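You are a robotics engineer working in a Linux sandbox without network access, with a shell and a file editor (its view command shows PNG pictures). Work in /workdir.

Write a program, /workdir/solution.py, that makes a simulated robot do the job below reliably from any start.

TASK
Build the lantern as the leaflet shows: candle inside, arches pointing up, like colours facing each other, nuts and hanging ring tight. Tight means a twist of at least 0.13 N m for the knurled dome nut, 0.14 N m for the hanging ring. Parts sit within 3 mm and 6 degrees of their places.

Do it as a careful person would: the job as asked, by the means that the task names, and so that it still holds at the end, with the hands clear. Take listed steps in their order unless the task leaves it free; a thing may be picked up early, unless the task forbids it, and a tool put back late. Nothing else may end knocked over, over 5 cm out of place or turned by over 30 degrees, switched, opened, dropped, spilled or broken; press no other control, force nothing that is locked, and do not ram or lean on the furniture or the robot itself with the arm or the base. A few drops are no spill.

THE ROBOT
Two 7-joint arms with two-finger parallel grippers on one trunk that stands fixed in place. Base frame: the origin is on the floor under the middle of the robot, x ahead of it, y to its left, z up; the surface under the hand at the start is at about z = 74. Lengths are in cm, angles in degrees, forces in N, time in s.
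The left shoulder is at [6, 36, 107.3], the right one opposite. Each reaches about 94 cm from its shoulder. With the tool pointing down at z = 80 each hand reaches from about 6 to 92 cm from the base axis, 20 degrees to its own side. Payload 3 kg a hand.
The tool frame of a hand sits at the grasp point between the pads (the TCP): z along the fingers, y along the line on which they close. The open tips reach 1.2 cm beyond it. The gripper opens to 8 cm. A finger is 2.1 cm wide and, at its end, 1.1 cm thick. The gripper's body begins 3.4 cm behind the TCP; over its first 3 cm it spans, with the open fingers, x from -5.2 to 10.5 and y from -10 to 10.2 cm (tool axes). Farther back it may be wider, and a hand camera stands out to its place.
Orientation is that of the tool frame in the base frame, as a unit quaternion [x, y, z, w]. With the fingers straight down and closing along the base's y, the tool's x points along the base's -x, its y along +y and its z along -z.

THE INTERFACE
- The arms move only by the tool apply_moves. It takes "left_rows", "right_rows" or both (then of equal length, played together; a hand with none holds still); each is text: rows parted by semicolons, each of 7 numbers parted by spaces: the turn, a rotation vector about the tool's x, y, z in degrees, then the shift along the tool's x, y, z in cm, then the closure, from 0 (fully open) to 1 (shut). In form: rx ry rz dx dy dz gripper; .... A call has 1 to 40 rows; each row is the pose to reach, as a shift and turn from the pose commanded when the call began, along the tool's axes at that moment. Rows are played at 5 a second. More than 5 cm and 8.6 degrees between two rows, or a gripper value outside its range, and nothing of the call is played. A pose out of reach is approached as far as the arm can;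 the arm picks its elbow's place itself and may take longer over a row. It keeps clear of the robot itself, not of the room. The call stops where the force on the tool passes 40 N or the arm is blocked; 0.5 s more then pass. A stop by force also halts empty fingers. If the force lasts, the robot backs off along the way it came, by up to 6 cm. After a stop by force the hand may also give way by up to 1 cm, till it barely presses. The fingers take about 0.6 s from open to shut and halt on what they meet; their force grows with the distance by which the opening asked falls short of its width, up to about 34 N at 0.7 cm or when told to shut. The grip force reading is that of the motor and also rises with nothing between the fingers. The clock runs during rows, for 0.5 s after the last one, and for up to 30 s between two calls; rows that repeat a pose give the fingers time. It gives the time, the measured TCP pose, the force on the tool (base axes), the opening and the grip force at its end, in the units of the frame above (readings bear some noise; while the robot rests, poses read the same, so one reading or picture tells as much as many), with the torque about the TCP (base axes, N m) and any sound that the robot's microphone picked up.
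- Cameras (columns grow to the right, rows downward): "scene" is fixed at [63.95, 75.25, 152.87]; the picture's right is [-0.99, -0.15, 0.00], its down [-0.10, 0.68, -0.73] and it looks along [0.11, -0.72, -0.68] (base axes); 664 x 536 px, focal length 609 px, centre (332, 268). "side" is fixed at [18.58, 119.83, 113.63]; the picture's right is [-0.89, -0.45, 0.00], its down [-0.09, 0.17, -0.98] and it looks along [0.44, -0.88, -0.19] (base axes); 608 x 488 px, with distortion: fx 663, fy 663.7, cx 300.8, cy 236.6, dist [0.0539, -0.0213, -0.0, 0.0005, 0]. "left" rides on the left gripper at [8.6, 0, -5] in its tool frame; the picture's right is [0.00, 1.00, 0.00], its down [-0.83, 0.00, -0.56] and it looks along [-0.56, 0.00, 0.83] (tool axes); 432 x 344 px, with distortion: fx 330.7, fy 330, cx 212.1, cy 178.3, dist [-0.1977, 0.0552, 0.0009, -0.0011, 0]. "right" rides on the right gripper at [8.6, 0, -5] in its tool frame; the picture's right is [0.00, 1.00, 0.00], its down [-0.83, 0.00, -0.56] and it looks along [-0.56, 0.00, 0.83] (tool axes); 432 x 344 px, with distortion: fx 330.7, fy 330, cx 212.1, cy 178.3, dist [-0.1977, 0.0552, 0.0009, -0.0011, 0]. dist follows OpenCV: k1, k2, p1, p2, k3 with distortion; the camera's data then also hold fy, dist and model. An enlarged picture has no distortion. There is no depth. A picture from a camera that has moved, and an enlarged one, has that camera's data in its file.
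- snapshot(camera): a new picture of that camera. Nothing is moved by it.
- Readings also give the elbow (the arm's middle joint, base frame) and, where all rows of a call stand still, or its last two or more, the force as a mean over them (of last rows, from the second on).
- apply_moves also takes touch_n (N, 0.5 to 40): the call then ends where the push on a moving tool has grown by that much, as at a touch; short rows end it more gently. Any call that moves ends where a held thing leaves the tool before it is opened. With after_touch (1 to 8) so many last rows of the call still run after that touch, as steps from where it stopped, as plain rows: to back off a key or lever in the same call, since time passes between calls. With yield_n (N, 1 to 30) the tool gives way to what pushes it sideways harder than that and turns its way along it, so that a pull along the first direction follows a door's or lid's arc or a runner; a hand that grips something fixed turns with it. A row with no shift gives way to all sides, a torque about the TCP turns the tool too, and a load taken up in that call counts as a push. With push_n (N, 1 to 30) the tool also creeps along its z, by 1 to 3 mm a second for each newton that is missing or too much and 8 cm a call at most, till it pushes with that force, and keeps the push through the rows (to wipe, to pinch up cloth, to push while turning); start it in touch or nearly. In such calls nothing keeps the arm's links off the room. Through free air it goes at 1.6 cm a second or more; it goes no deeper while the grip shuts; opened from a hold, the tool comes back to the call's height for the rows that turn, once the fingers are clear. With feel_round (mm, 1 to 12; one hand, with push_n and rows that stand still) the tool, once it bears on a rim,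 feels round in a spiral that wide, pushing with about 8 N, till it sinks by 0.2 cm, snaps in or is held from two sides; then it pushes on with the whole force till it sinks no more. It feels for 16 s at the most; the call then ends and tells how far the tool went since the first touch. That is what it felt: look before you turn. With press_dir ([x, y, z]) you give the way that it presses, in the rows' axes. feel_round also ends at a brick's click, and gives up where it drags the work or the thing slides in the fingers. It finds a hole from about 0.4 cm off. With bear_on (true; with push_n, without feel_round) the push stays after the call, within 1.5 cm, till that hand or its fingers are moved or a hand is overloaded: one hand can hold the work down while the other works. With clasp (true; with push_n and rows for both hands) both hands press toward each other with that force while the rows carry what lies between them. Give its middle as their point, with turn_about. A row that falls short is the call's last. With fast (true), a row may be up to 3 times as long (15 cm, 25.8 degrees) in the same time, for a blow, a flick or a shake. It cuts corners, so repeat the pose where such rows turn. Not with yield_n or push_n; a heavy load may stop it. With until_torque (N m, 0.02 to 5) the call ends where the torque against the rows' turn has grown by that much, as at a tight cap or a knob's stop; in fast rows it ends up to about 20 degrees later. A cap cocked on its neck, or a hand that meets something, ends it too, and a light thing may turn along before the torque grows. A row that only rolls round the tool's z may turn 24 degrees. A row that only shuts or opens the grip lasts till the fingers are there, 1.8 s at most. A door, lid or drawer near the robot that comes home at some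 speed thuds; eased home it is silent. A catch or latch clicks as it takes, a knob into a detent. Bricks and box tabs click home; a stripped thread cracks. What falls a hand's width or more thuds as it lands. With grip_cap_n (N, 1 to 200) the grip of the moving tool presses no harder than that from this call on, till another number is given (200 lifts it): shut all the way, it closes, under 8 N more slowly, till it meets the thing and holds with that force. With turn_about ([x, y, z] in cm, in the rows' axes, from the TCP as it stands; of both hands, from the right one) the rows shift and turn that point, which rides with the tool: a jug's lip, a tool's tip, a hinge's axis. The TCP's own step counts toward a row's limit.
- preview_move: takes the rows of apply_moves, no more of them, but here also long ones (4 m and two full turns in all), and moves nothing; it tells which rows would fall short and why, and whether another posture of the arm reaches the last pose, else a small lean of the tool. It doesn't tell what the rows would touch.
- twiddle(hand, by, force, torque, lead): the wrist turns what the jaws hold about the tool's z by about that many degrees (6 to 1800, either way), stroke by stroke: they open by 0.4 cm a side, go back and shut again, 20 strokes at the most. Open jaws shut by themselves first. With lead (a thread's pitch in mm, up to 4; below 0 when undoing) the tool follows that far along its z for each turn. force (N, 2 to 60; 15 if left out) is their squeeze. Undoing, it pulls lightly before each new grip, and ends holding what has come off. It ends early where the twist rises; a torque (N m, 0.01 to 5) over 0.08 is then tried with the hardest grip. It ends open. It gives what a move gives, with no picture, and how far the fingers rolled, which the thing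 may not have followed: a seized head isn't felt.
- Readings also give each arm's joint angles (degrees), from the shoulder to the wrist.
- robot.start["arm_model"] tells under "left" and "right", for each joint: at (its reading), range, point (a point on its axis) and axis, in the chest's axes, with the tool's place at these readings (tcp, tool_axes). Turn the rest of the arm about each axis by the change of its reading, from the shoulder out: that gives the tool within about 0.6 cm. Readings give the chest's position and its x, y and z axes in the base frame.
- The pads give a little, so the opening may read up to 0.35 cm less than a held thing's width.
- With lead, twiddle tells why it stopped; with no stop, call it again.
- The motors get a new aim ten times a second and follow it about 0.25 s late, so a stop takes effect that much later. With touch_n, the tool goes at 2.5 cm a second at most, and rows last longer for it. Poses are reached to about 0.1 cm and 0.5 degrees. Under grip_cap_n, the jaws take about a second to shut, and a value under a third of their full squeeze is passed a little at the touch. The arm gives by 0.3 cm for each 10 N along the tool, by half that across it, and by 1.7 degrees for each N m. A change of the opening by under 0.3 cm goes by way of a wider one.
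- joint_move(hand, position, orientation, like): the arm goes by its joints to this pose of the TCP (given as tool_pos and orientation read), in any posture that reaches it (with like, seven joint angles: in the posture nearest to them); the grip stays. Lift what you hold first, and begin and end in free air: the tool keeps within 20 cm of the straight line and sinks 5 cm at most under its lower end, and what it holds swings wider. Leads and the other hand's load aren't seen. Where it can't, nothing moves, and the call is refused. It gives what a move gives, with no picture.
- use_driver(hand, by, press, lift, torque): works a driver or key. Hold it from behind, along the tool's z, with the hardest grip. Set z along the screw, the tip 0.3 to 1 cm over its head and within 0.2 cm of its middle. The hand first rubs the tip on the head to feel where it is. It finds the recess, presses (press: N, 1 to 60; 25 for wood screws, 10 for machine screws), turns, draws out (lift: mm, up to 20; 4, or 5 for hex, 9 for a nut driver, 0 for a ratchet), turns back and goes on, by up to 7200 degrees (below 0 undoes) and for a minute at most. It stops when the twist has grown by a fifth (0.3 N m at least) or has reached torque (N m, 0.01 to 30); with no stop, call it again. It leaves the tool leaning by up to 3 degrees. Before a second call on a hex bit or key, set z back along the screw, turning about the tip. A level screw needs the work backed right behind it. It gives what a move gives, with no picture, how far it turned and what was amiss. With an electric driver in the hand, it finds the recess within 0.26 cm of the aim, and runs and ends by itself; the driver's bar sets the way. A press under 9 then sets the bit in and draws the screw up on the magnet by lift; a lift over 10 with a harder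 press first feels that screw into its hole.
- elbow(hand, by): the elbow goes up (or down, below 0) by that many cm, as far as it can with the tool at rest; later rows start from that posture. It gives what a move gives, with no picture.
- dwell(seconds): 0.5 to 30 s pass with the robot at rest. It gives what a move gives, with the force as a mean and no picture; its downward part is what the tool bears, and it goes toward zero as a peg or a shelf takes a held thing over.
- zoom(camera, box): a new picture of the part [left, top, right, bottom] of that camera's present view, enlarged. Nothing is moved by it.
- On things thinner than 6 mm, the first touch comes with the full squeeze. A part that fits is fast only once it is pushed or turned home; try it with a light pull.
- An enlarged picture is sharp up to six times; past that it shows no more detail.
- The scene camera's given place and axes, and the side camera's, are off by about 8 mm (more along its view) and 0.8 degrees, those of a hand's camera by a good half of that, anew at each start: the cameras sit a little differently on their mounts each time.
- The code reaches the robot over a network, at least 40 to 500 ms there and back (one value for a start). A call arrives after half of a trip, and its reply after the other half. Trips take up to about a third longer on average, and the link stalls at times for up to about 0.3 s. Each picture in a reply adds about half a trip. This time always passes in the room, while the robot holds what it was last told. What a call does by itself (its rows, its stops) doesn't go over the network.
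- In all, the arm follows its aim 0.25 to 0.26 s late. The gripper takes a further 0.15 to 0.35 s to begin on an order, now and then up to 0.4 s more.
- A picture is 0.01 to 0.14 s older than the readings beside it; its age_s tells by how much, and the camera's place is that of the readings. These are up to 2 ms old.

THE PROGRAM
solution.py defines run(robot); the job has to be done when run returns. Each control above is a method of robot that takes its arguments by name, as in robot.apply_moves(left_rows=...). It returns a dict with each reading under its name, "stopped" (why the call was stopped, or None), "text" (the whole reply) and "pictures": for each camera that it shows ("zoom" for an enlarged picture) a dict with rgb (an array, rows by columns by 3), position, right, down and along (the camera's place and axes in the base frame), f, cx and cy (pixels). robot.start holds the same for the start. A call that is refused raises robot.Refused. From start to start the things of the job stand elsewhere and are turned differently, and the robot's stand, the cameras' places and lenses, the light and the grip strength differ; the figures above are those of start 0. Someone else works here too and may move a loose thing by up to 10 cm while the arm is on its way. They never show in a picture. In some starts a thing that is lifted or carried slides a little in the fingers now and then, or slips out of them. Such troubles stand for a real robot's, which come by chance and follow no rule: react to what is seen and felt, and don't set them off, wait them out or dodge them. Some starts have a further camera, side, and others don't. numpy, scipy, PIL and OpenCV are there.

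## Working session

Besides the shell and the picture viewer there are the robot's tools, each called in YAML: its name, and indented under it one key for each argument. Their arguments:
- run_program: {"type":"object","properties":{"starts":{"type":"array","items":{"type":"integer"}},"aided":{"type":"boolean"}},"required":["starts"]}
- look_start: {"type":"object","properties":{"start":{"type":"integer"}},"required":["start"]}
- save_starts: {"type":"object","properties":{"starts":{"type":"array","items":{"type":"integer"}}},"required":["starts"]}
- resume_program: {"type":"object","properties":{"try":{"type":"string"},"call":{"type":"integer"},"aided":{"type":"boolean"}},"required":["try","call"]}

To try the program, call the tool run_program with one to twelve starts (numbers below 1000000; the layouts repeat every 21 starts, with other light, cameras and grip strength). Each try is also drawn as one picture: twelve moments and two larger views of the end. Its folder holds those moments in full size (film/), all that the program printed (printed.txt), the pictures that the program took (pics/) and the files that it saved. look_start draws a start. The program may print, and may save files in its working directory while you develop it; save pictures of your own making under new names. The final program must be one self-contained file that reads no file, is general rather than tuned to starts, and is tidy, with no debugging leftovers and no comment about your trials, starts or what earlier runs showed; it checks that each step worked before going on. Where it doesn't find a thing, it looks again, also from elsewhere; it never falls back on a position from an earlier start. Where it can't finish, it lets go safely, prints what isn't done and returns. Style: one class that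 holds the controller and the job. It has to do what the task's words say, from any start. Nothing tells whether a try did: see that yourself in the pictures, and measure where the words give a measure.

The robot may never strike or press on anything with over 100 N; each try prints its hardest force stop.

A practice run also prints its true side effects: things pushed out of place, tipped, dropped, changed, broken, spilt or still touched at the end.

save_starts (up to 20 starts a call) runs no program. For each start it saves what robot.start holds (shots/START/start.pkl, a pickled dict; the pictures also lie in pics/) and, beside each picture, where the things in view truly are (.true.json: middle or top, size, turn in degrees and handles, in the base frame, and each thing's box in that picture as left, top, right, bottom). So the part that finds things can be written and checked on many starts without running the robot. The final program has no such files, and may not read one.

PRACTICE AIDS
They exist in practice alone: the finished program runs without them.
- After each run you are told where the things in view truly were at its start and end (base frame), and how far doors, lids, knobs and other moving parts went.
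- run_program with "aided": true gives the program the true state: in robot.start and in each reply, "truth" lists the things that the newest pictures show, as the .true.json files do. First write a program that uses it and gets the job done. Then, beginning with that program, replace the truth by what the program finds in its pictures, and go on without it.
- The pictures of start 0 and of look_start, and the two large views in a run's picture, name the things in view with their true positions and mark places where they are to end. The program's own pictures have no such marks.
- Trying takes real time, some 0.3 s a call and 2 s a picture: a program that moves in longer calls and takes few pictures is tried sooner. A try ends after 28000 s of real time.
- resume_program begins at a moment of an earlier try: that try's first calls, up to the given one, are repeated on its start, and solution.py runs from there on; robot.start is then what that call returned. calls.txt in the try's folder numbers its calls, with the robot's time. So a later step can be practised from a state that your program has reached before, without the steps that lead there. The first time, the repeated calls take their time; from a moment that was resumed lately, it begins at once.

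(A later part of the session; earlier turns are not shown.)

```bash
cd /workdir && cat src/g_look.py src/f_motion.py
```

```text
    # ------------------------------------------------------------ looking

    def things(self, apart_from=None):
        return [thing for thing in (self.base, *self.holder.values(), *self.loose)
                if thing is not apart_from]

    def blocks(self, apart_from=None):
        """All that stands in the room, but for one thing or one part of a thing."""
        rows = np.vstack([self.leaflet] + [blocks_of(thing) for thing in self.things(apart_from)])
        if apart_from is None or apart_from in self.things() + self.lost:
            return rows
        return rows[norm(rows[:, :2] - apart_from.pose[:2], axis=1) > 1]

    def picture(self, point, size):
        """A view from where the hand stands, enlarged to `size` cm round a point."""
        for _ in range(3):
            before = self.measured()
            x, y, z = to_own(point[:3], before) @ DOWN - CAMERA
            depth = SIGHT[0] * x + SIGHT[2] * z
            ray = np.array([y, SIGHT[0] * z - SIGHT[2] * x]) / depth
            half = np.clip(165 * size / depth, 36, 216) * np.array([1, 344 / 432])
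            middle = [214, 175] + 330 * ray * (1 - 0.17 * min(1, ray @ ray))
            middle = np.clip(middle, half, [432, 344] - half)
            box = [int(round(value)) for value in (*(middle - half), *(middle + half))]
            self.now.update(self.robot.zoom(camera=self.hand, box=box))
            if norm(self.measured()[:3] - before[:3]) < 0.06:
                break
        shot = self.now["pictures"]["zoom"]
        axes = np.array([shot["right"], shot["down"], shot["along"]], float).T
        return SimpleNamespace(
            rgb=np.asarray(shot["rgb"], np.float32), eye=np.array(shot["position"], float),
            axes=Rotation.from_matrix(axes).as_matrix(), up=np.array([0, 0, 1]), f=shot["f"],
            centre=np.array([shot["cx"], shot["cy"]]), mount=self.mount[self.hand],
            tool=self.measured(), fields={}, whole=False, others=[])

    def in_hand(self, view, origin=np.zeros(6)):
        """A view in the axes of a pose that rides with the hand."""
        return SimpleNamespace(**dict(vars(view), eye=to_own(self.eye[self.hand], origin), whole=True,
                                      axes=attitude(origin).T @ DOWN @ CAMERA_AXES, up=np.zeros(3)))

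    def look(self, point, size, yaw, distance=0, thing=None):
        """A view of a point from above all things, with the hand's yaw as near to `yaw` as can be.
        If it is meant for a thing, it is one in which that is hidden as little as can be."""
        hand, blocks = self.hand, self.blocks(thing)
        middle, options = easy_yaw(hand, point), []
        for turn, out in sorted(product(range(-180, 180, 15), range(0, 50, 6)),
                                key=lambda option: abs(option[0]) + 0.7 * option[1]):
            pose = make_pose(point, TABLE + 20, middle + wrap(yaw + turn - middle),
                             out * along(azimuth(hand, point)))
            ray, offset = (attitude(pose) @ DOWN @ way for way in (SIGHT, CAMERA))
            if ray[2] > -0.65:
                continue
            length = max(distance, (self.safe_height(pose) + offset[2] - point[2]) / -ray[2])
            pose[:3] = point[:3] - length * ray - offset
            if reachable(hand, pose) and clearance(hand, pose, 8, self.leaflet) > 1.5:
                sight = point[:3] - np.arange(2, length, 0.5)[:, None] * ray
                options.append(((distances(sight, blocks) < 1.2).sum() if thing else 0, pose))
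                if options[-1][0] == 0:
                    break
        if not options:
            raise RuntimeError("there is no place to look from")
        self.travel(min(options, key=lambda option: option[0])[1], None if self.held else 8, roughly=True)
        view = self.picture(point, size)
        view.whole, view.others = bool(thing), self.things(thing) if thing else []
        return view

    def overview(self, x, y):
        """A view of the table from straight above."""
        pose = make_pose((0, 0), 0, -180 * SIDE[self.hand], (34, 0))
        pose[:3] = [x, y * SIDE[self.hand], TABLE + 50] - attitude(pose) @ DOWN @ CAMERA
        self.travel(pose, jaw=8)
        return self.picture(np.array([x, y * SIDE[self.hand], TABLE]), 999)

    def calibrate(self, overview):
        """Finds out how the hand's camera sits, from views of the base and of its own fingers.
        If these do not agree, the mount stays unknown."""
        hand, views = self.hand, [overview]
        self.leaflet = leaflet_blocks(views)
        found = find(views, self.base, 3, self.leaflet)
        if not found:
            return
        poses = [max((search(views, self.base, pose, 0.6, 4) for pose in found),
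                     key=lambda result: result[1] - abs(result[0][1]) / 100)[0]]
        for turn, aside, distance in ((-160, 5, 26), (-80, -5, 31), (0, 5, 31), (80, -5, 26)):
            yaw = azimuth(hand, poses[0]) + SIDE[hand] * turn
            point = np.append(poses[0][:2] + aside * along(yaw + 90), TABLE + 5)
            views.append(self.look(point, 999, yaw, distance))
            poses.append(search(views[-1:], self.base, poses[0], 2.4, 6)[0])
        corners = np.array([[*rod, z] for rod in RODS for z in (PLATE, 6)])

        def misfit(values):
            pose = make_pose(values, TABLE, values[2])
            return np.concatenate([5 * values[3:]] + [
                (project(view, to_room(corners, pose), np.append(values[3:], 0))
                 - project(view, to_room(corners, own))).ravel() for view, own in zip(views, poses)])

        values = least_squares(misfit, np.r_[poses[0][[0, 1, 3]], np.zeros(6)]).x
        self.eye[hand] = np.mean([to_own(view.eye, view.tool) for view in views], 0)
        results = []
        for shift in sorted(product((0, 0.3, -0.3), (0, 0.3, -0.3), (0, 0.5, -0.5, 1, -1)),
                            key=lambda shift: norm(np.multiply(shift, (2, 2, 1))))[:21]:
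            self.mount[hand][:6] = values[3:] + np.r_[shift, np.degrees([shift[1], -shift[0], 0]) / 30]
            results.append(fit(views, self.base, make_pose(values, TABLE, values[2]), [1, 1, 0, 5, 0, 0],
                               0.35, [(self.in_hand(view), PAD_EDGES) for view in views])[1:])
            if results[-1][0] > 0.88:
                break
        seen, mount = max(results, key=lambda result: result[0])
        self.mount[hand][:] = mount * (seen > 0.73)

    def found(self, thing, pose):
        if thing.parts:
            pose[3] = thing.pose[3] + wrap(pose[3] - thing.pose[3], KINDS[thing.kind].period)
        thing.pose = pose
        self.lost.remove(thing)
        if thing.seat is not None and on_seat(thing, pose, compose(self.base.pose, thing.seat)):
            thing.pose = thing.seat
            self.base.parts.append(thing)
        elif thing not in self.things():
            self.loose.append(thing)

    def survey(self, views):
        """Finds the things as they stand at first."""
        self.leaflet = leaflet_blocks(views)
        for kind in dict.fromkeys(thing.kind for thing in self.lost):
            wanted = [thing for thing in self.lost if thing.kind == kind]
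            for thing, pose in zip(wanted, find(views, wanted[0], len(wanted), self.blocks())):
                self.found(thing, pose)

    def possible(self, thing, pose):
        """Whether a thing at a pose would be neither sunk into another nor one with its like."""
        others = self.things(thing)
        plates = np.vstack([blocks_of(other)[:1] for other in others if other not in self.loose])
        plates -= [0, 0, 0, 0.4, 0.4, 0, 0.6]
        alike = [middle_of(part, compose(whole.pose, part.pose)) for whole in others
                 for part in whole.parts if part.kind == thing.kind]
        alike += [middle_of(other, other.pose) for other in others if other.kind == thing.kind]
        return (distances(to_room(hull(thing.kind), pose), plates).min() > 0
                and all(norm((middle_of(thing, pose) - other) * [1, 1, 0.4]) > 1.2 for other in alike))

    def recognise(self, views, thing, point):
        """How a lost thing stands, lies or leans near a point, and the score of that pose."""
        blocks, small = self.blocks(thing), max(extent(thing), height_of(thing) / 2) < 3
        plates = blocks[blocks[:, 3:5].min(1) > 3]
        homes = [thing.home, None if thing.seat is None else compose(self.base.pose, thing.seat)]
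        results = [weigh(views, thing, home, 0.3) for home in homes if home is not None]
        for propped in (False, True)[:1 + (thing.kind in ("pillar", "panel", "candle", "ring"))]:
            step, radius = (1.0, 11) if propped and not small else (0.25 if small else 0.5, 20)
            span = np.arange(-radius, radius + step, step)
            places = grid(point[0] + span, point[1] + span, TABLE)
            places = places[(places[:, 0] > 53) & occupied(views, places, (0.3, 1, 2.5, 4, 5.5))]
            places = places[gaps(places, self.leaflet).min(1, initial=0) > -1]
            if propped:
                places = np.vstack([places, places + [0, 0, 1.3]])
            else:
                places[:, 2] = np.where(gaps(places, plates) > 0, TABLE, plates[:, 6]).max(1)
                places = places[distances(places + [0, 0, 0.6], blocks) > 0.5]
            if len(places):
                results += [weigh(views, thing, pose, 2 * step) for pose in likely_poses(
                    views, thing, places, postures(thing, propped), step, 40 if propped else 8)]
            pose, score = max((result for result in results if self.possible(thing, result[0])),
                              key=lambda result: result[1], default=(None, 0))
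            if score > SURE:
                break
        return pose, score

    def hunt(self, thing):
        """Looks for a lost thing: round the place where it last was, then farther off."""
        results = []
        for shift in ((0, 0), (0, 22), (0, -22), (16, 0), (-12, 0)):
            point = np.append(np.clip(middle_of(thing, thing.pose)[:2] + shift, (61, -45), (84, 45)), TABLE + 2)
            if not self.held and point[1] * SIDE[self.hand] < -5:
                self.use(OTHER[self.hand])
            views = [self.look(point, 999, easy_yaw(self.hand, point) + turn, 36) for turn in (110, 0, -110)]
            for view in views:
                view.whole, view.others = True, self.things(thing)
            results.append(self.recognise(views, thing, point))
            if results[-1][1] > SURE:
                break
        pose, score = max(results, key=lambda result: result[1])
        if score < 0.44:
            raise RuntimeError("the %s is not to be found" % thing.kind)
        self.found(thing, pose)

    def locate(self, thing, yaw):
        """Measures from close by how a thing stands or lies."""
        pose, height = thing.pose, height_of(thing)
        point, floor = middle_of(thing, pose), floor_under(to_room(hull(thing.kind), pose))
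        size = 7 + (max(2 * extent(thing), height) if fallen(pose) or height > 6 else 2 * extent(thing))
        yaws = yaw + np.copysign(80, easy_yaw(self.hand, point) - yaw), yaw
        views = [self.look(point, size, yaw, thing=thing) for yaw in yaws]
        results = [refine(views, thing, pose, 0.5)] if fallen(pose) or thing.kind in FLAT else []
        if thing.kind not in FLAT:
            turn = 90 if thing.kind == "ring" else 10 * bool(KINDS[thing.kind].period)
            results.append(search(views, thing, make_pose(point, floor, pose[3]), 1.5, turn))
        if thing.kind != "roof":
            span, tipped = np.arange(-2, 2.1, 0.25), np.array(list(filter(fallen, postures(thing))))
            results += [refine(views, thing, guess, 0.3) for guess in likely_poses(
                views, thing, grid(point[0] + span, point[1] + span, floor), tipped, 0.25, 4)]
        pose, seen = max(results, key=lambda result: result[1] - 0.04 * fallen(result[0]))
        if seen < 0.5:
            self.lose(thing)
        thing.pose = pose if fallen(pose) or pose[2] > TABLE + 0.5 else at_height(pose, TABLE)

    def check_holder(self, kind):
        """Looks at a rack and at the parts that are left in it. Gives them as they stand."""
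        holder, point = self.holder[kind], self.holder[kind].pose[:3] + [0, 0, 7]
        yaws = [90, 0]
        if kind == "panel":
            middle = easy_yaw(self.hand, point)
            yaws = [middle + wrap(holder.pose[3] + 90 - middle, 180)]
        views = [self.look(point, 30, yaw, 32) for yaw in yaws]
        pose, seen = search(views, holder, holder.pose, 2.4, 8)
        if seen < 0.4:
            self.lose(holder)
        holder.pose, things, tints = at_height(pose, TABLE), [], []
        for part in holder.parts:
            expected = compose(holder.pose, part.pose)
            pose, seen = search(views, part, expected, 0.5, 3)
            things.append(thing_of(kind, at_height(pose, expected[2]), red=part.red))
            if seen < 0.55:
                things[-1].pose = things[-1].home = expected
                self.lost.append(things[-1])
            pane = to_room(grid(np.linspace(-1, 1, 7), [0], 7.0), things[-1].pose)
            red, green, _ = sample(views[0].rgb, project(views[0], pane)[None])[0].mean(0)
            tints.append(np.log(red / green))
        for part, thing, tint in zip(list(holder.parts), things, tints):
            if kind == "panel" and part.red is None:
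                part.red = thing.red = tint > np.median(tints)
            if thing in self.lost:
                holder.parts.remove(part)
        if self.lost:
            raise RuntimeError("a %s is not in its rack" % kind)
        return things

    def measure_lantern(self):
        """Measures the lantern's place from two sides, and that of its pillars. Gives the views."""
        base, middle = self.base, easy_yaw(self.hand, self.base.pose)
        yaw = np.clip(self.aim[self.hand][3], middle - 120, middle + 120)
        point = base.pose[:3] + [0, 0, 7 + 5 * bool(self.fitted("roof"))]
        views = [self.look(point, 27, turned, 27) for turned in (yaw, yaw + np.copysign(90, middle - yaw))]
        pose, seen = search(views, base, base.pose, 2.4, 44 if self.fitted("ring") else 15)
        if seen < 0.5:
            self.lose(base)
        base.pose, self.surveyor = at_height(pose, TABLE), self.hand
        for pillar in [] if self.fitted("roof") else self.fitted("pillar"):
            self.shows(views, pillar)
        return views

    def shows(self, views, part):
        """Measures a part of the lantern anew. Tells whether it is there, within its play."""
        expected = compose(self.base.pose, part.pose)
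        turn = 90 if part.kind == "ring" else 8 * bool(KINDS[part.kind].period)
        pose, seen = search(views, part, expected, 0.3, turn)
        if seen < 0.5 or not on_seat(part, pose, expected):
            return False
        if part.kind != "panel":
            part.pose = relative(self.base.pose, at_height(pose, expected[2]))
        return True

    def inspect_held(self, doubt=1):
        """Measures how the held thing sits in the fingers: it may have slid down or swung."""
        thing = self.held
        origin = thing.pose * [1, 1, 1, 0, 1, 1]
        view = self.in_hand(self.picture(middle_of(thing, self.foot()), 1.5 * extent(thing) + height_of(thing) + 2), origin)
        swing = {"nut": 0, "cup": 0}.get(thing.kind, 0.5) * doubt
        spread = [0.07 * doubt, 0.02, 0.5, 2 * (thing.kind == "roof"), swing, swing / 4]
        pose, seen, _ = max((fit([view], thing, make_pose((0, 0), -slid, thing.pose[3]), spread, 0.15 + 0.05 * doubt)
                             for slid in (0, 0.4, 0.8)), key=lambda result: result[1] + 0.05 * result[0][2])
        if seen > 0.45:
            thing.pose = compose(origin, pose)


# ---------------------------------------------------------------- the controller and the job

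CAMERA, SIGHT = np.array([8.6, 0, -5]), np.array([-0.5615, 0, 0.8275])  # in the tool's axes
CAMERA_AXES = np.c_[[0, 1, 0], np.cross(SIGHT, [0, 1, 0]), SIGHT]
PAD_EDGES = np.vstack([line([0.883, side * y0, z0], [0.883, side * y1, z1], count) @ DOWN
                       for side in (1, -1) for y0, z0, y1, z1, count in (
                           (4.928, 0.9, 4.937, -0.3, 14), (4.3, 1.05, 4.85, 1.05, 5),
                           (4.3, -0.455, 4.79, -0.455, 5))])  # of the open fingers
LEANS = (0, 7, 14, 21, 28, 34, 40, 46)
FITTER = {"pillar": ["right"], "panel": ["left"], "nut": ["right"]}  # else either hand
SEAT = {"cup": PLATE, "candle": PLATE + 0.25, "roof": PLATE + PILLAR, "nut": 12.5, "ring": 16.2}
DEEPEST = 9.2  # the least height of the tool between the rods
SURE = 0.53  # the score at which the search for a lost thing ends
TIGHT = {"nut": 0.13, "ring": 0.14}  # N m


class LanternBuilder:
    """Any step that goes wrong raises RuntimeError; `insist` then finds what is lost and retries."""

    def __init__(self, robot):
        self.robot = robot
        self.now = dict(robot.start)
        self.aim = {hand: self.measured(hand) for hand in SIDE}
        self.jaw = {hand: 8.0 for hand in SIDE}
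        self.mount = {hand: np.zeros(7) for hand in SIDE}
        self.eye = {}  # where each hand's camera is said to be, from the hand
        self.hand = "right"  # the hand at work
        self.held = None  # the thing in it; its pose is relative to the tool
        self.surveyor = None  # the hand that last measured the lantern
        self.leaflet = np.zeros((0, 7))
        self.base = thing_of("base")
        self.holder = {"pillar": thing_of("pillar board", parts=self.full_holder("pillar")),
                       "panel": thing_of("panel rack", parts=self.full_holder("panel"))}
        self.loose = []  # the things that stand or lie about
        self.lost = [self.base, thing_of("roof"), *self.holder.values()]
        self.lost += [thing_of(kind) for kind in ("cup", "candle", *["nut"] * 4, "ring")]

    @staticmethod
    def full_holder(kind):
        if kind == "pillar":
            return [thing_of(kind, make_pose((x, 0), 1.4)) for x in PEGS]
        return [thing_of(kind, make_pose((0, y), 0.8)) for y in SLOTS]

    def lose(self, thing, how="is not where it was"):
        if thing is self.held:
            thing.pose, self.held = self.foot(), None
        if thing in self.loose:
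            self.loose.remove(thing)
        self.lost.append(thing)
        raise RuntimeError("the %s %s" % (thing.kind, how))

    # ------------------------------------------------------------ moving

    def measured(self, hand=None):
        hand = hand or self.hand
        matrix = np.eye(4)
        matrix[:3, 3] = self.now[hand + "_tool_pos"]
        matrix[:3, :3] = Rotation.from_quat(self.now[hand + "_orientation"]).as_matrix() @ DOWN
        roll = SIDE[hand] * self.now[hand + "_joint angles"][6]
        return pose_of(matrix, azimuth(hand, matrix[:3, 3]) + roll)

    def foot(self):
        return compose(self.measured(), self.held.pose)

    def gripping(self):
        return self.now[self.hand + "_width"] > 0.1

    def play(self, steps, **options):
        """Plays (pose, opening) steps. Tells whether the hand got through them unstopped."""
        hand, start = self.hand, self.aim[self.hand]
        axes = attitude(start) @ DOWN
        rows = [[*Rotation.from_matrix(axes.T @ attitude(pose) @ DOWN).as_rotvec(degrees=True),
                 *(axes.T @ (pose[:3] - start[:3])), 1 - jaw / 8] for pose, jaw in steps]
        text = "; ".join(" ".join("%.4f" % value for value in row) for row in rows)
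        self.now.update(self.robot.apply_moves(**{hand + "_rows": text}, **options))
        through = not self.now["stopped"] and "out of reach" not in self.now["text"]
        self.jaw[hand] = steps[-1][1]
        self.aim[hand] = steps[-1][0].copy() if through and "push_n" not in options else self.measured()
        if self.held and (not self.gripping() or "left the tool" in self.now["text"]):
            self.lose(self.held, "slipped out of the fingers")
        return through

    def move(self, *poses, jaw=None, step=4.5, rest=0, **options):
        jaw = self.jaw[self.hand] if jaw is None else jaw
        path = [self.aim[self.hand]]
        for end in poses:
            start = path[-1]
            turn = norm(end[3:] - start[3:]) * (1 + max(norm(start[4:]), norm(end[4:])) / 200)
            count = max(1, norm(end[:3] - start[:3]) / step, turn / 8.3)
            path += list(np.linspace(start, end, int(np.ceil(count)) + 1)[1:])
        steps = [(pose, jaw) for pose in path[1:] + path[-1:] * rest]
        size = 40 if np.ptp([pose[3] for pose in path]) < 170 else 20
        return all(self.play(steps[k:k + size], **options) for k in range(0, len(steps), size))

    def lower(self, z, step=0.5, touch=4):
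        """Goes straight down to a height. Tells whether it got there without touching."""
        return self.move(at_height(self.aim[self.hand], z), step=step, touch_n=touch)

    def downward(self):
        """The way down, in the tool's axes."""
        return list((attitude(self.aim[self.hand]) @ DOWN).T @ [0, 0, -1])

    def set_jaw(self, jaw, squeeze=200):
        self.play([(self.aim[self.hand], jaw)] * 2, grip_cap_n=squeeze)

    def safe_height(self, *poses):
        """A height of the tool at which hand and load pass over everything."""
        hang = 0
        for pose in poses:
            balls = arm_balls(self.hand, pose, 0)
            hang = max(hang, pose[2] - (balls[:, 2] - balls[:, 3]).min())
            if self.held:
                load = to_room(hull(self.held.kind), compose(pose, self.held.pose))
                hang = max(hang, pose[2] - load[:, 2].min() + 0.3)
        tops = [blocks_of(thing)[:, 6].max() for thing in (self.base, *self.loose)]
        return max(TABLE + ROD_TIP, *tops) + hang + 1.3

    def rise(self):
        start = self.aim[self.hand]
        if start[2] < self.safe_height(start) - 0.1:
            if not self.move(at_height(start, self.safe_height(start)), step=3):
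                raise RuntimeError("the hand was stopped on its way up")

    def travel(self, pose, jaw=None, roughly=False):
        """Goes up, across, and down to a pose in free air; if roughly, as near as the arm gets."""
        start = self.aim[self.hand]
        height = self.safe_height(*np.linspace(start, pose, 4))
        path = [at_height(end, height) for end in (start, pose) if end[2] < height - 0.1]
        through = self.move(*path, pose, jaw=jaw, step=3 if self.held else 4.5, rest=3)
        if not through and (self.now["stopped"] or not roughly):
            raise RuntimeError("the hand was stopped on its way")

    def use(self, hand):
        """Makes a hand the one at work, once the other is out of its way."""
        if hand != self.hand:
            self.park()
            self.hand = hand

    def park(self):
        """Takes the hand aside, and unwinds the arm there if its shoulder has wound itself up."""
        hand = self.hand
        self.travel(make_pose((50, 42 * SIDE[hand]), 108), None if self.held else 8, roughly=True)
        if self.wound_up():
            self.now.update(self.robot.joint_move(
                hand=hand, position=self.now[hand + "_tool_pos"], orientation=self.now[hand + "_orientation"],
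                like=self.robot.start[hand + "_joint angles"]))
            self.aim[hand] = self.measured()

    def wound_up(self):
        return abs(self.now[self.hand + "_joint angles"][0]) > 100

    def settle(self, pose):
        """Takes out what the arm misses a pose by, as seen at the foot of what it holds."""
        foot = self.held.pose if self.held else np.zeros(6)
        for turn in range(5):
            actual = self.measured()
            miss = (compose(pose, foot) - compose(actual, foot))[:3]
            askew = norm(pose[3:] - actual[3:]) > 0.5 and turn < 2
            if norm(miss[:2]) < 0.03 and abs(miss[2]) < 0.08 and not askew:
                break
            self.aim[self.hand] = actual if askew else pose - np.r_[miss, 0, 0, 0]
            self.move(pose, rest=1)
        self.aim[self.hand] = pose.copy()
```

```bash
cd /workdir && cat src/a_space.py src/e_room.py; sed -n 330,382p src_v4/h_handle.py
```

```text
"""Builds the lantern with two arms, guided by their hand cameras and by touch.

Lengths are in cm, angles in degrees. A pose is [x, y, z, yaw, lean x, lean y]: a turn about
the vertical and then a lean that swings the lower end towards (lean x, lean y). A hand's pose
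is that of its grasp point, a thing's pose that of the middle of its foot.
"""
from functools import lru_cache
from itertools import chain, islice, product
from types import SimpleNamespace

import cv2
import numpy as np
from numpy.linalg import inv, norm
from scipy.ndimage import gaussian_filter1d
from scipy.optimize import least_squares
from scipy.spatial.transform import Rotation

TABLE = 74.0
SIDE = {"left": 1, "right": -1}
OTHER = {"left": "right", "right": "left"}
DOWN = np.diag([-1.0, 1.0, -1.0])  # the tool's axes at yaw 0 without lean


# ---------------------------------------------------------------- poses

def along(yaw):
    return np.array([np.cos(np.radians(yaw)), np.sin(np.radians(yaw))])


def heading(vector):
    return float(np.degrees(np.arctan2(vector[1], vector[0])))


def wrap(angle, period=360):
    return (angle + period / 2) % period - period / 2


def make_pose(xy, z, yaw=0.0, lean=(0.0, 0.0)):
    return np.array([xy[0], xy[1], z, yaw, lean[0], lean[1]], float)


def at_height(pose, z):
    return make_pose(pose, z, pose[3], pose[4:])


def attitude(pose):
    c, s = along(pose[3])
    tilt = cv2.Rodrigues(np.radians([pose[5], -pose[4], 0.0]))[0]
    return tilt @ [[c, -s, 0], [s, c, 0], [0, 0, 1]]


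def frame(pose):
    matrix = np.eye(4)
    matrix[:3, :3], matrix[:3, 3] = attitude(pose), pose[:3]
    return matrix


def pose_of(matrix, yaw_near):
    down = -matrix[:3, 2]
    lean = np.degrees(np.arccos(np.clip(-down[2], -1, 1))) * along(heading(down))
    yaw = heading(attitude(make_pose((0, 0), 0, 0, lean)).T @ matrix[:3, 0])
    return make_pose(matrix[:2, 3], matrix[2, 3], yaw_near + wrap(yaw - yaw_near), lean)


def compose(outer, inner):
    """The pose that `inner`, given relative to `outer`, has in the room."""
    return pose_of(frame(outer) @ frame(inner), outer[3] + inner[3])


def relative(outer, pose):
    return pose_of(inv(frame(outer)) @ frame(pose), pose[3] - outer[3])


def invert(pose):
    return relative(pose, np.zeros(6))


def to_room(points, pose):
    return pose[:3] + points @ attitude(pose).T


def to_own(points, pose):
    return (points - pose[:3]) @ attitude(pose)


def backed(pose, distance):
    """The pose moved up along its own axis."""
    return np.r_[to_room(np.array([0, 0, distance]), pose), pose[3:]]


def fallen(pose):
    return norm(pose[4:]) > 2


def lying(pose):
    return norm(pose[4:]) > 25


# ---------------------------------------------------------------- room and reach for the arms
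# Blocks are the solids as they stand in the room: [x, y, yaw, half length, half width,
# rounding, top]. Hand and wrist are balls of [x, y, z, radius], the hand's in the tool's axes.

HAND = np.array([[0, -5.3, -8, 5.3], [0, 5.3, -8, 4.8], [0, 0, -8, 4.2], [0, -2.5, -7.6, 4.3],
                 [0, 2.5, -7.6, 4.3], [0, 8.4, -5.2, 1.9], [0, -8.4, -5.2, 1.9], [0, 0, -6, 2.7],
                 [0, 8.4, -9, 2.5], [-4, 0, -6, 1.9], [-4, 0, -8.5, 1.9], [9, 0, -7, 2.7],
                 [5.5, 0, -9.5, 1.8], [0, 0, -13, 5.5], [0, 0, -18, 5.2], [0, 0, -23, 5.5]])
FINGER = np.array([[0.5, 0.55, 0.65, 0.55], [-0.5, 0.55, 0.65, 0.55], [0, 0.6, -0.4, 1.0],
                   [0, 1.3, -2.3, 1.3]])
FULL_STRETCH = 71.4  # of upper arm and forearm, with a little in hand
FLAT = ("pillar", "panel")
APPROACH = 2.5  # the last stretch to a fallen thing goes along the fingers


def blocks_of(thing, pose=None):
    pose = thing.pose if pose is None else pose
    if fallen(pose):
        points = to_room(hull(thing.kind), pose)
        return np.c_[points[:, :2], np.tile([0, 0, 0, 0.2], (len(points), 1)), points[:, 2]]
    rows = solids(thing)
    xy = pose[:2] + rows[:, :2] @ attitude(pose)[:2, :2].T
    return np.c_[xy, np.full(len(rows), pose[3]), rows[:, 2:5], pose[2] + rows[:, 6]]


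def post(xy, radius, height):
    return np.array([[xy[0], xy[1], 0, 0, 0, radius, TABLE + height]])


def gaps(points, blocks):
    """How far each point lies beside each block, seen from above."""
    c, s = along(blocks[:, 2])
    x, y = points[:, :1] - blocks[:, 0], points[:, 1:2] - blocks[:, 1]
    return np.hypot(np.maximum(abs(c * x + s * y) - blocks[:, 3], 0),
                    np.maximum(abs(c * y - s * x) - blocks[:, 4], 0)) - blocks[:, 5]


def distances(points, blocks):
    beside, above = gaps(points, blocks), points[:, 2:3] - blocks[:, 6]
    return np.hypot(np.maximum(beside, 0), np.maximum(above, 0)).min(1, initial=99)


def shoulder(hand):
    return np.array([6, 36 * SIDE[hand], 107.3])


def azimuth(hand, point):
    return heading(point[:2] - shoulder(hand)[:2])


def easy_yaw(hand, point):
    """The yaw at which the last joint is midway between its stops."""
    return azimuth(hand, point) - 45 * SIDE[hand]


def wrist(hand, pose):
    """Where the forearm ends, as seen from the shoulder."""
    up = attitude(pose)[:, 2]
    way = pose[:3] + 20.7 * up - shoulder(hand)
    across = way - (way @ up) * up
    return way - 8.8 * across / norm(across)


def roll_room(hand, pose):
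    """How far the last joint is from the nearer of its stops."""
    return 164 - abs(pose[3] - easy_yaw(hand, pose))


def reachable(hand, pose):
    return norm(wrist(hand, pose)) < FULL_STRETCH and roll_room(hand, pose) > 22


def usable(hand, pose):
    """Whether the hand reaches a pose, and the carrying height above it."""
    return reachable(hand, pose) and reachable(hand, at_height(pose, TABLE + 25))


def tool_for(hand, pose, offset):
    """Where the tool must be for a thing held at `offset` to be at a pose."""
    matrix = frame(pose) @ inv(frame(offset))
    return pose_of(matrix, easy_yaw(hand, matrix[:3, 3]))


def lowest_tip(pose, jaw):
    tips = np.array([[x, y, -1.2] for x in (-1.05, 1.05) for y in (-jaw / 2 - 1.1, jaw / 2 + 1.1)])
    return to_room(tips, pose)[:, 2].min()


def hand_balls(pose, jaw):
    fingers = FINGER + [0, jaw / 2, 0, 0]
    balls = np.vstack([fingers, fingers * [1, -1, 1, 1], HAND])
    balls[:, :3] = to_room(balls[:, :3] @ DOWN, pose)
    return balls


def room_between(balls, points, radii=0):
    return (norm(balls[:, None, :3] - points, axis=2) - balls[:, 3:] - radii).min()


def arm_balls(hand, pose, jaw):
    way = wrist(hand, pose)
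    inward = np.append(along(heading(way) - 90 * SIDE[hand]), 0)
    bend = np.arccos(np.clip((way @ way + 39.3 ** 2 - 32.7 ** 2) / (2 * 39.3 * norm(way)), -1, 1))
    rise = np.arcsin(-way[2] / norm(way)) + bend
    back = np.append(-np.cos(rise) * along(heading(way)), np.sin(rise))
    arm = [[*(shoulder(hand) + way + a * back + b * inward), 5.3]
           for a, b in ((0, 0), (0, 4), (0, 8), (6, 3), (6, 7), (12, 5), (18, 2), (25, 0))]
    return np.vstack([hand_balls(pose, jaw), arm])


def clearance(hand, pose, jaw, blocks):
    """The room round the arm at a pose, and so also on its way straight down to it.
    The room beside the fingers counts double."""
    balls = arm_balls(hand, pose, jaw)
    room = distances(balls, blocks) - balls[:, 3]
    fingers = 2 * len(FINGER)
    return min(2 * room[:fingers].min(), room[fingers:].min(),
               (balls[fingers:, 2] - balls[fingers:, 3]).min() - TABLE)


def opening(kind):
    return {"ring": 4.8, "roof": 4.6, "cup": 5.8}.get(kind, KINDS[kind].width + 1.6)


def grasp_of(hand, tool, pose, jaw, room, cost):
    """A way to grip a thing at a pose. The cost grows with lean, lack of room, and stretch."""
    cost += (norm(tool[4:]) / 6 - min(room, 2.5) - roll_room(hand, tool) / 200
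             + max(0, norm(wrist(hand, tool)) - 68) / 2)
    return SimpleNamespace(hand=hand, tool=tool, offset=relative(tool, pose), jaw=jaw, cost=cost)


def surroundings(blocks, pose, floor):
    """The blocks near a pose. The finger tips may touch those that are no higher than a floor."""
    blocks = blocks[gaps(pose[None], blocks)[0] < 40]
    return blocks - np.outer(blocks[:, 6] < floor + 0.3, [0, 0, 0, 0, 0, 0, 0.6])


def grip_heights(kind):
    """A deep grip holds best; a tall thing can also be taken nearer its top."""
    return [KINDS[kind].grip + higher for higher in (0, 0.8)[:1 + (kind in FLAT)]]


def grasps(kind, pose, hands, blocks, leans):
    """The free ways to grip a standing thing, the best first.
    An upright hand takes the ring flat; a leaning one takes it as it can."""
    blocks, options = surroundings(blocks, pose, pose[2]), []
    for hand, lean, grip in product(hands, leans, grip_heights(kind)):
        pitch = {"pillar": 90, "panel": 180, "roof": 45, "ring": 10 if lean else 180}.get(kind, 15)
        middle, (c, s) = easy_yaw(hand, pose), along(lean)
        for turn, sign in product(range(0, 360, pitch), (1, -1) if lean else (1,)):
            yaw = middle + wrap(pose[3] + turn - middle)
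            askew = abs(wrap(turn, 180)) * (kind == "ring")
            height = max(grip - 0.3 * (askew > 25), 0.22 + 1.2 * c + 1.05 * s)
            tool = make_pose(pose, pose[2] + height, yaw, sign * lean * along(yaw))
            room = clearance(hand, tool, opening(kind), blocks) if usable(hand, tool) else 0
            if room > 0.8:
                cost = min(askew, 115 - askew) / 20 + 2 * (grip - KINDS[kind].grip)
                options.append(grasp_of(hand, tool, pose, opening(kind), room, cost))
    return sorted(options, key=lambda grasp: grasp.cost)


def pinches(kind, pose):
    """Where a fallen thing can be gripped, in its own axes: point, closing direction, width."""
    x, y, z = np.eye(3)
    if kind == "panel":
        return ([(height * z, x, 7.3) for height in (2.5, 4.5, 6.0)]
                + [(height * z, y, 0.3) for height in (0.7, 9.7)]
                + [(side * x + height * z, y, 0.3) for side in (-2.95, 2.95) for height in (2.5, 5)])
    if kind == "pillar":
        return [(height * z, way, 1.8) for height in (3.0, 5.25, 9.8) for way in (x, y)]
    height, width = {"nut": (1.25, 1.8), "candle": (1.4, 2.7), "cup": (1.0, 4.2), "ring": (0.45, 2.2)}[kind]
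    up = attitude(pose)[2]
    ways = [np.append(along(heading(up) + turn), 0) for turn in range(0, 180, 30)]
    return ([(height * z, way, width) for way in ways if abs(way @ up) < 0.2]
            + [(0.95 * z, z, 1.9)] * (kind == "nut"))


def approach_room(hand, tool, jaw, body, blocks):
    """The room round a hand that comes at a fallen thing, whose surface is `body`."""
    if not usable(hand, tool) or room_between(hand_balls(tool, jaw)[2 * len(FINGER):], body) < 0.5:
        return 0
    return min(clearance(hand, backed(tool, out), jaw, blocks) for out in (0, APPROACH))


def fallen_grasps(thing, hands, blocks):
    """The free ways to grip a thing that lies or leans, the best first."""
    body = to_room(hull(thing.kind), thing.pose)
    floor = floor_under(body)
    blocks, options = surroundings(blocks, thing.pose, floor), []
    ends = [np.zeros(6)] + [make_pose((0, 0), PILLAR, 0, (180, 0))] * (thing.kind == "pillar")
    for pose in [compose(thing.pose, end) for end in ends] if thing.kind != "roof" else []:
        for (point, way, width), sign, turn, hand in product(
                pinches(thing.kind, pose), (1, -1), range(0, 360, 15), hands):
            own, jaw = np.eye(4), min(8, width + 1.6)
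            first = np.eye(3)[0 if way[2] else 2]
            back = along(turn) @ [first, np.cross(way, first)]
            if attitude(pose)[2] @ back < 0.6:
                continue
            own[:3] = np.c_[np.cross(sign * way, back), sign * way, back, point]
            tool = tool_for(hand, pose, pose_of(inv(own), 0))
            tool[2] += max(0, floor + 0.05 - lowest_tip(tool, jaw))
            aside, _, depth = abs(to_own(to_room(point, pose), tool))
            room = approach_room(hand, tool, jaw, body, blocks) if aside < 0.8 and depth < 1.22 else 0
            if room > 0.4:
                options.append(grasp_of(hand, tool, pose, jaw, room, 2 * (width < 1)))
    return sorted(options, key=lambda grasp: grasp.cost)


def floor_under(body):
    return body[:, 2].min() if body[:, 2].min() > TABLE + 0.2 else TABLE


def rough_holds(thing, hands, blocks):
    """Ways to take a fallen thing along anyhow, the best first: with the shut fingers pressed on
    a flat one, or with the fingers round another from any side."""
    body, flat = to_room(hull(thing.kind), thing.pose), thing.kind in FLAT
    floor = floor_under(body)
    blocks, options = surroundings(blocks, thing.pose, floor), []
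    middle = middle_of(thing, thing.pose)
    points = to_room(np.array([[x, 0, z] for z in (1.5, 5.2, 8.9)
                               for x in (0, 2.3, -2.3)[:1 + 2 * (thing.kind == "panel")]]), thing.pose)
    for point, hand, turn, lean in product(points if flat else [middle], hands,
                                           range(-135, 136, 15), (0, 14, -14, 28, -28, 42, -42)):
        yaw = easy_yaw(hand, point) + turn
        tool = make_pose(point, point[2], yaw, lean * along(yaw))
        if flat:
            jaw = 0
            tool[:3] += [0, 0, KINDS[thing.kind].width / 2] + attitude(tool) @ [0.9 * np.sign(lean), 0, 1.2]
        else:
            across = to_own(body, tool)[:, 1]
            jaw = min(8, np.ptp(across) + 1.3)
            tool[:3] += attitude(tool)[:, 1] * (across.min() + across.max()) / 2
            tool[2] += max(0, floor + 0.05 - lowest_tip(tool, jaw))
        room = approach_room(hand, tool, jaw, body, blocks)
        if room > 0.4:
            options.append(grasp_of(hand, tool, thing.pose, jaw, room, norm(point - middle) / 4))
    return sorted(options, key=lambda grasp: grasp.cost)


def meeting(giver, kind, offset, jaw):
    """The poses of both hands at which the other one takes a held thing by its top, or None."""
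    taker, side, options = OTHER[giver], SIDE[giver], []
    for lean, yaw, grip in product((90, 60, 30), (-90, 0, 90), grip_heights(kind)):
        given = make_pose((58, 10 * side), TABLE + 30, yaw * side, (0, -lean * side))
        pose = compose(given, offset)
        aslant = max(0, -side * pose[5]) + abs(pose[4])
        for turn in range(0, 360, KINDS[kind].period or 15) if aslant < 35 else []:
            held = make_pose((0, 0), -grip, turn)
            taken = tool_for(taker, pose, held)
            others = hand_balls(taken, opening(kind) + 1)
            room = room_between(hand_balls(given, jaw), others[:, :3], others[:, 3])
            if room > 0.2 and reachable(taker, taken):
                cost = norm(taken[4:]) + lean / 2 + aslant - 20 * min(room, 2) + 10 * grip
                options.append((cost - roll_room(taker, taken) / 10, given, held))
    return min(options, key=lambda option: option[0])[1:] if options else None


def rights(kind, grasp):
    """Whether a fallen thing in this grip can be set upright. A nut is too small to be passed on:
    the hand has to lean with it, which it can do less far towards its camera."""
    if kind == "nut":
        return -46 < grasp.offset[4] < 64 and abs(grasp.offset[5]) < 10
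    return bool(meeting(grasp.hand, kind, grasp.offset, grasp.jaw))
            if not stuck:
                break
        if best is None:
            raise RuntimeError("there is no room to move the base")
        return best[1:]

    def pull_base(self, suits):
        rod, end, final, swept, early = self.choose_drag(suits)
        for thing in early:
            before = thing.pose
            self.relocate(thing, final, swept)
            if norm(thing.pose[:2] - before[:2]) < 1:
                raise RuntimeError("the %s is still in the way" % thing.kind)
        self.use("right")
        before = self.base.pose
        self.measure_lantern()
        if norm(self.base.pose[:2] - before[:2]) > 1:
            raise RuntimeError("the base has been moved")
        rod = thing_of("rod", compose(self.base.pose, relative(before, rod)))
        options = grasps("rod", rod.pose, ["right"], self.blocks(rod), LEANS[:4])
        if not (options and self.grip(rod, options[0])):
            raise RuntimeError("the base was not gripped")
        tool = options[0].tool
        lifted = at_height(tool, tool[2] + 0.2)
        self.move(lifted, make_pose(end, lifted[2], tool[3], tool[4:]), step=0.4, touch_n=15)
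        self.move(at_height(self.aim[self.hand], tool[2]))
        self.set_jaw(opening("rod"))
        self.base.pose = final
        self.rise()
        self.measure_lantern()

    def place_base(self):
        """Pulls the base to where both hands reach it from straight above."""
        for _ in range(3):
            if not self.within_reach(self.base.pose, 0):
                self.pull_base(self.within_reach)
        if not self.within_reach(self.base.pose, 0):
            raise RuntimeError("the base stays out of reach")

    def make_handy(self):
        """Moves nuts and ring that would be hard to get at once the lantern stands."""
        moved = []
        while True:
            if self.held:
                self.set_aside()
            self.place_base()
            home = self.base.pose
            awkward = [thing for thing in self.loose if thing.kind in ("nut", "ring")
                       and moved.count(thing) < 3 and not self.handy(thing, thing.pose, home, 0.8)]
            if not awkward:
                return
            thing = max(awkward, key=lambda thing: (self.movable(thing), thing.kind == "ring"))
            if not self.movable(thing):
```

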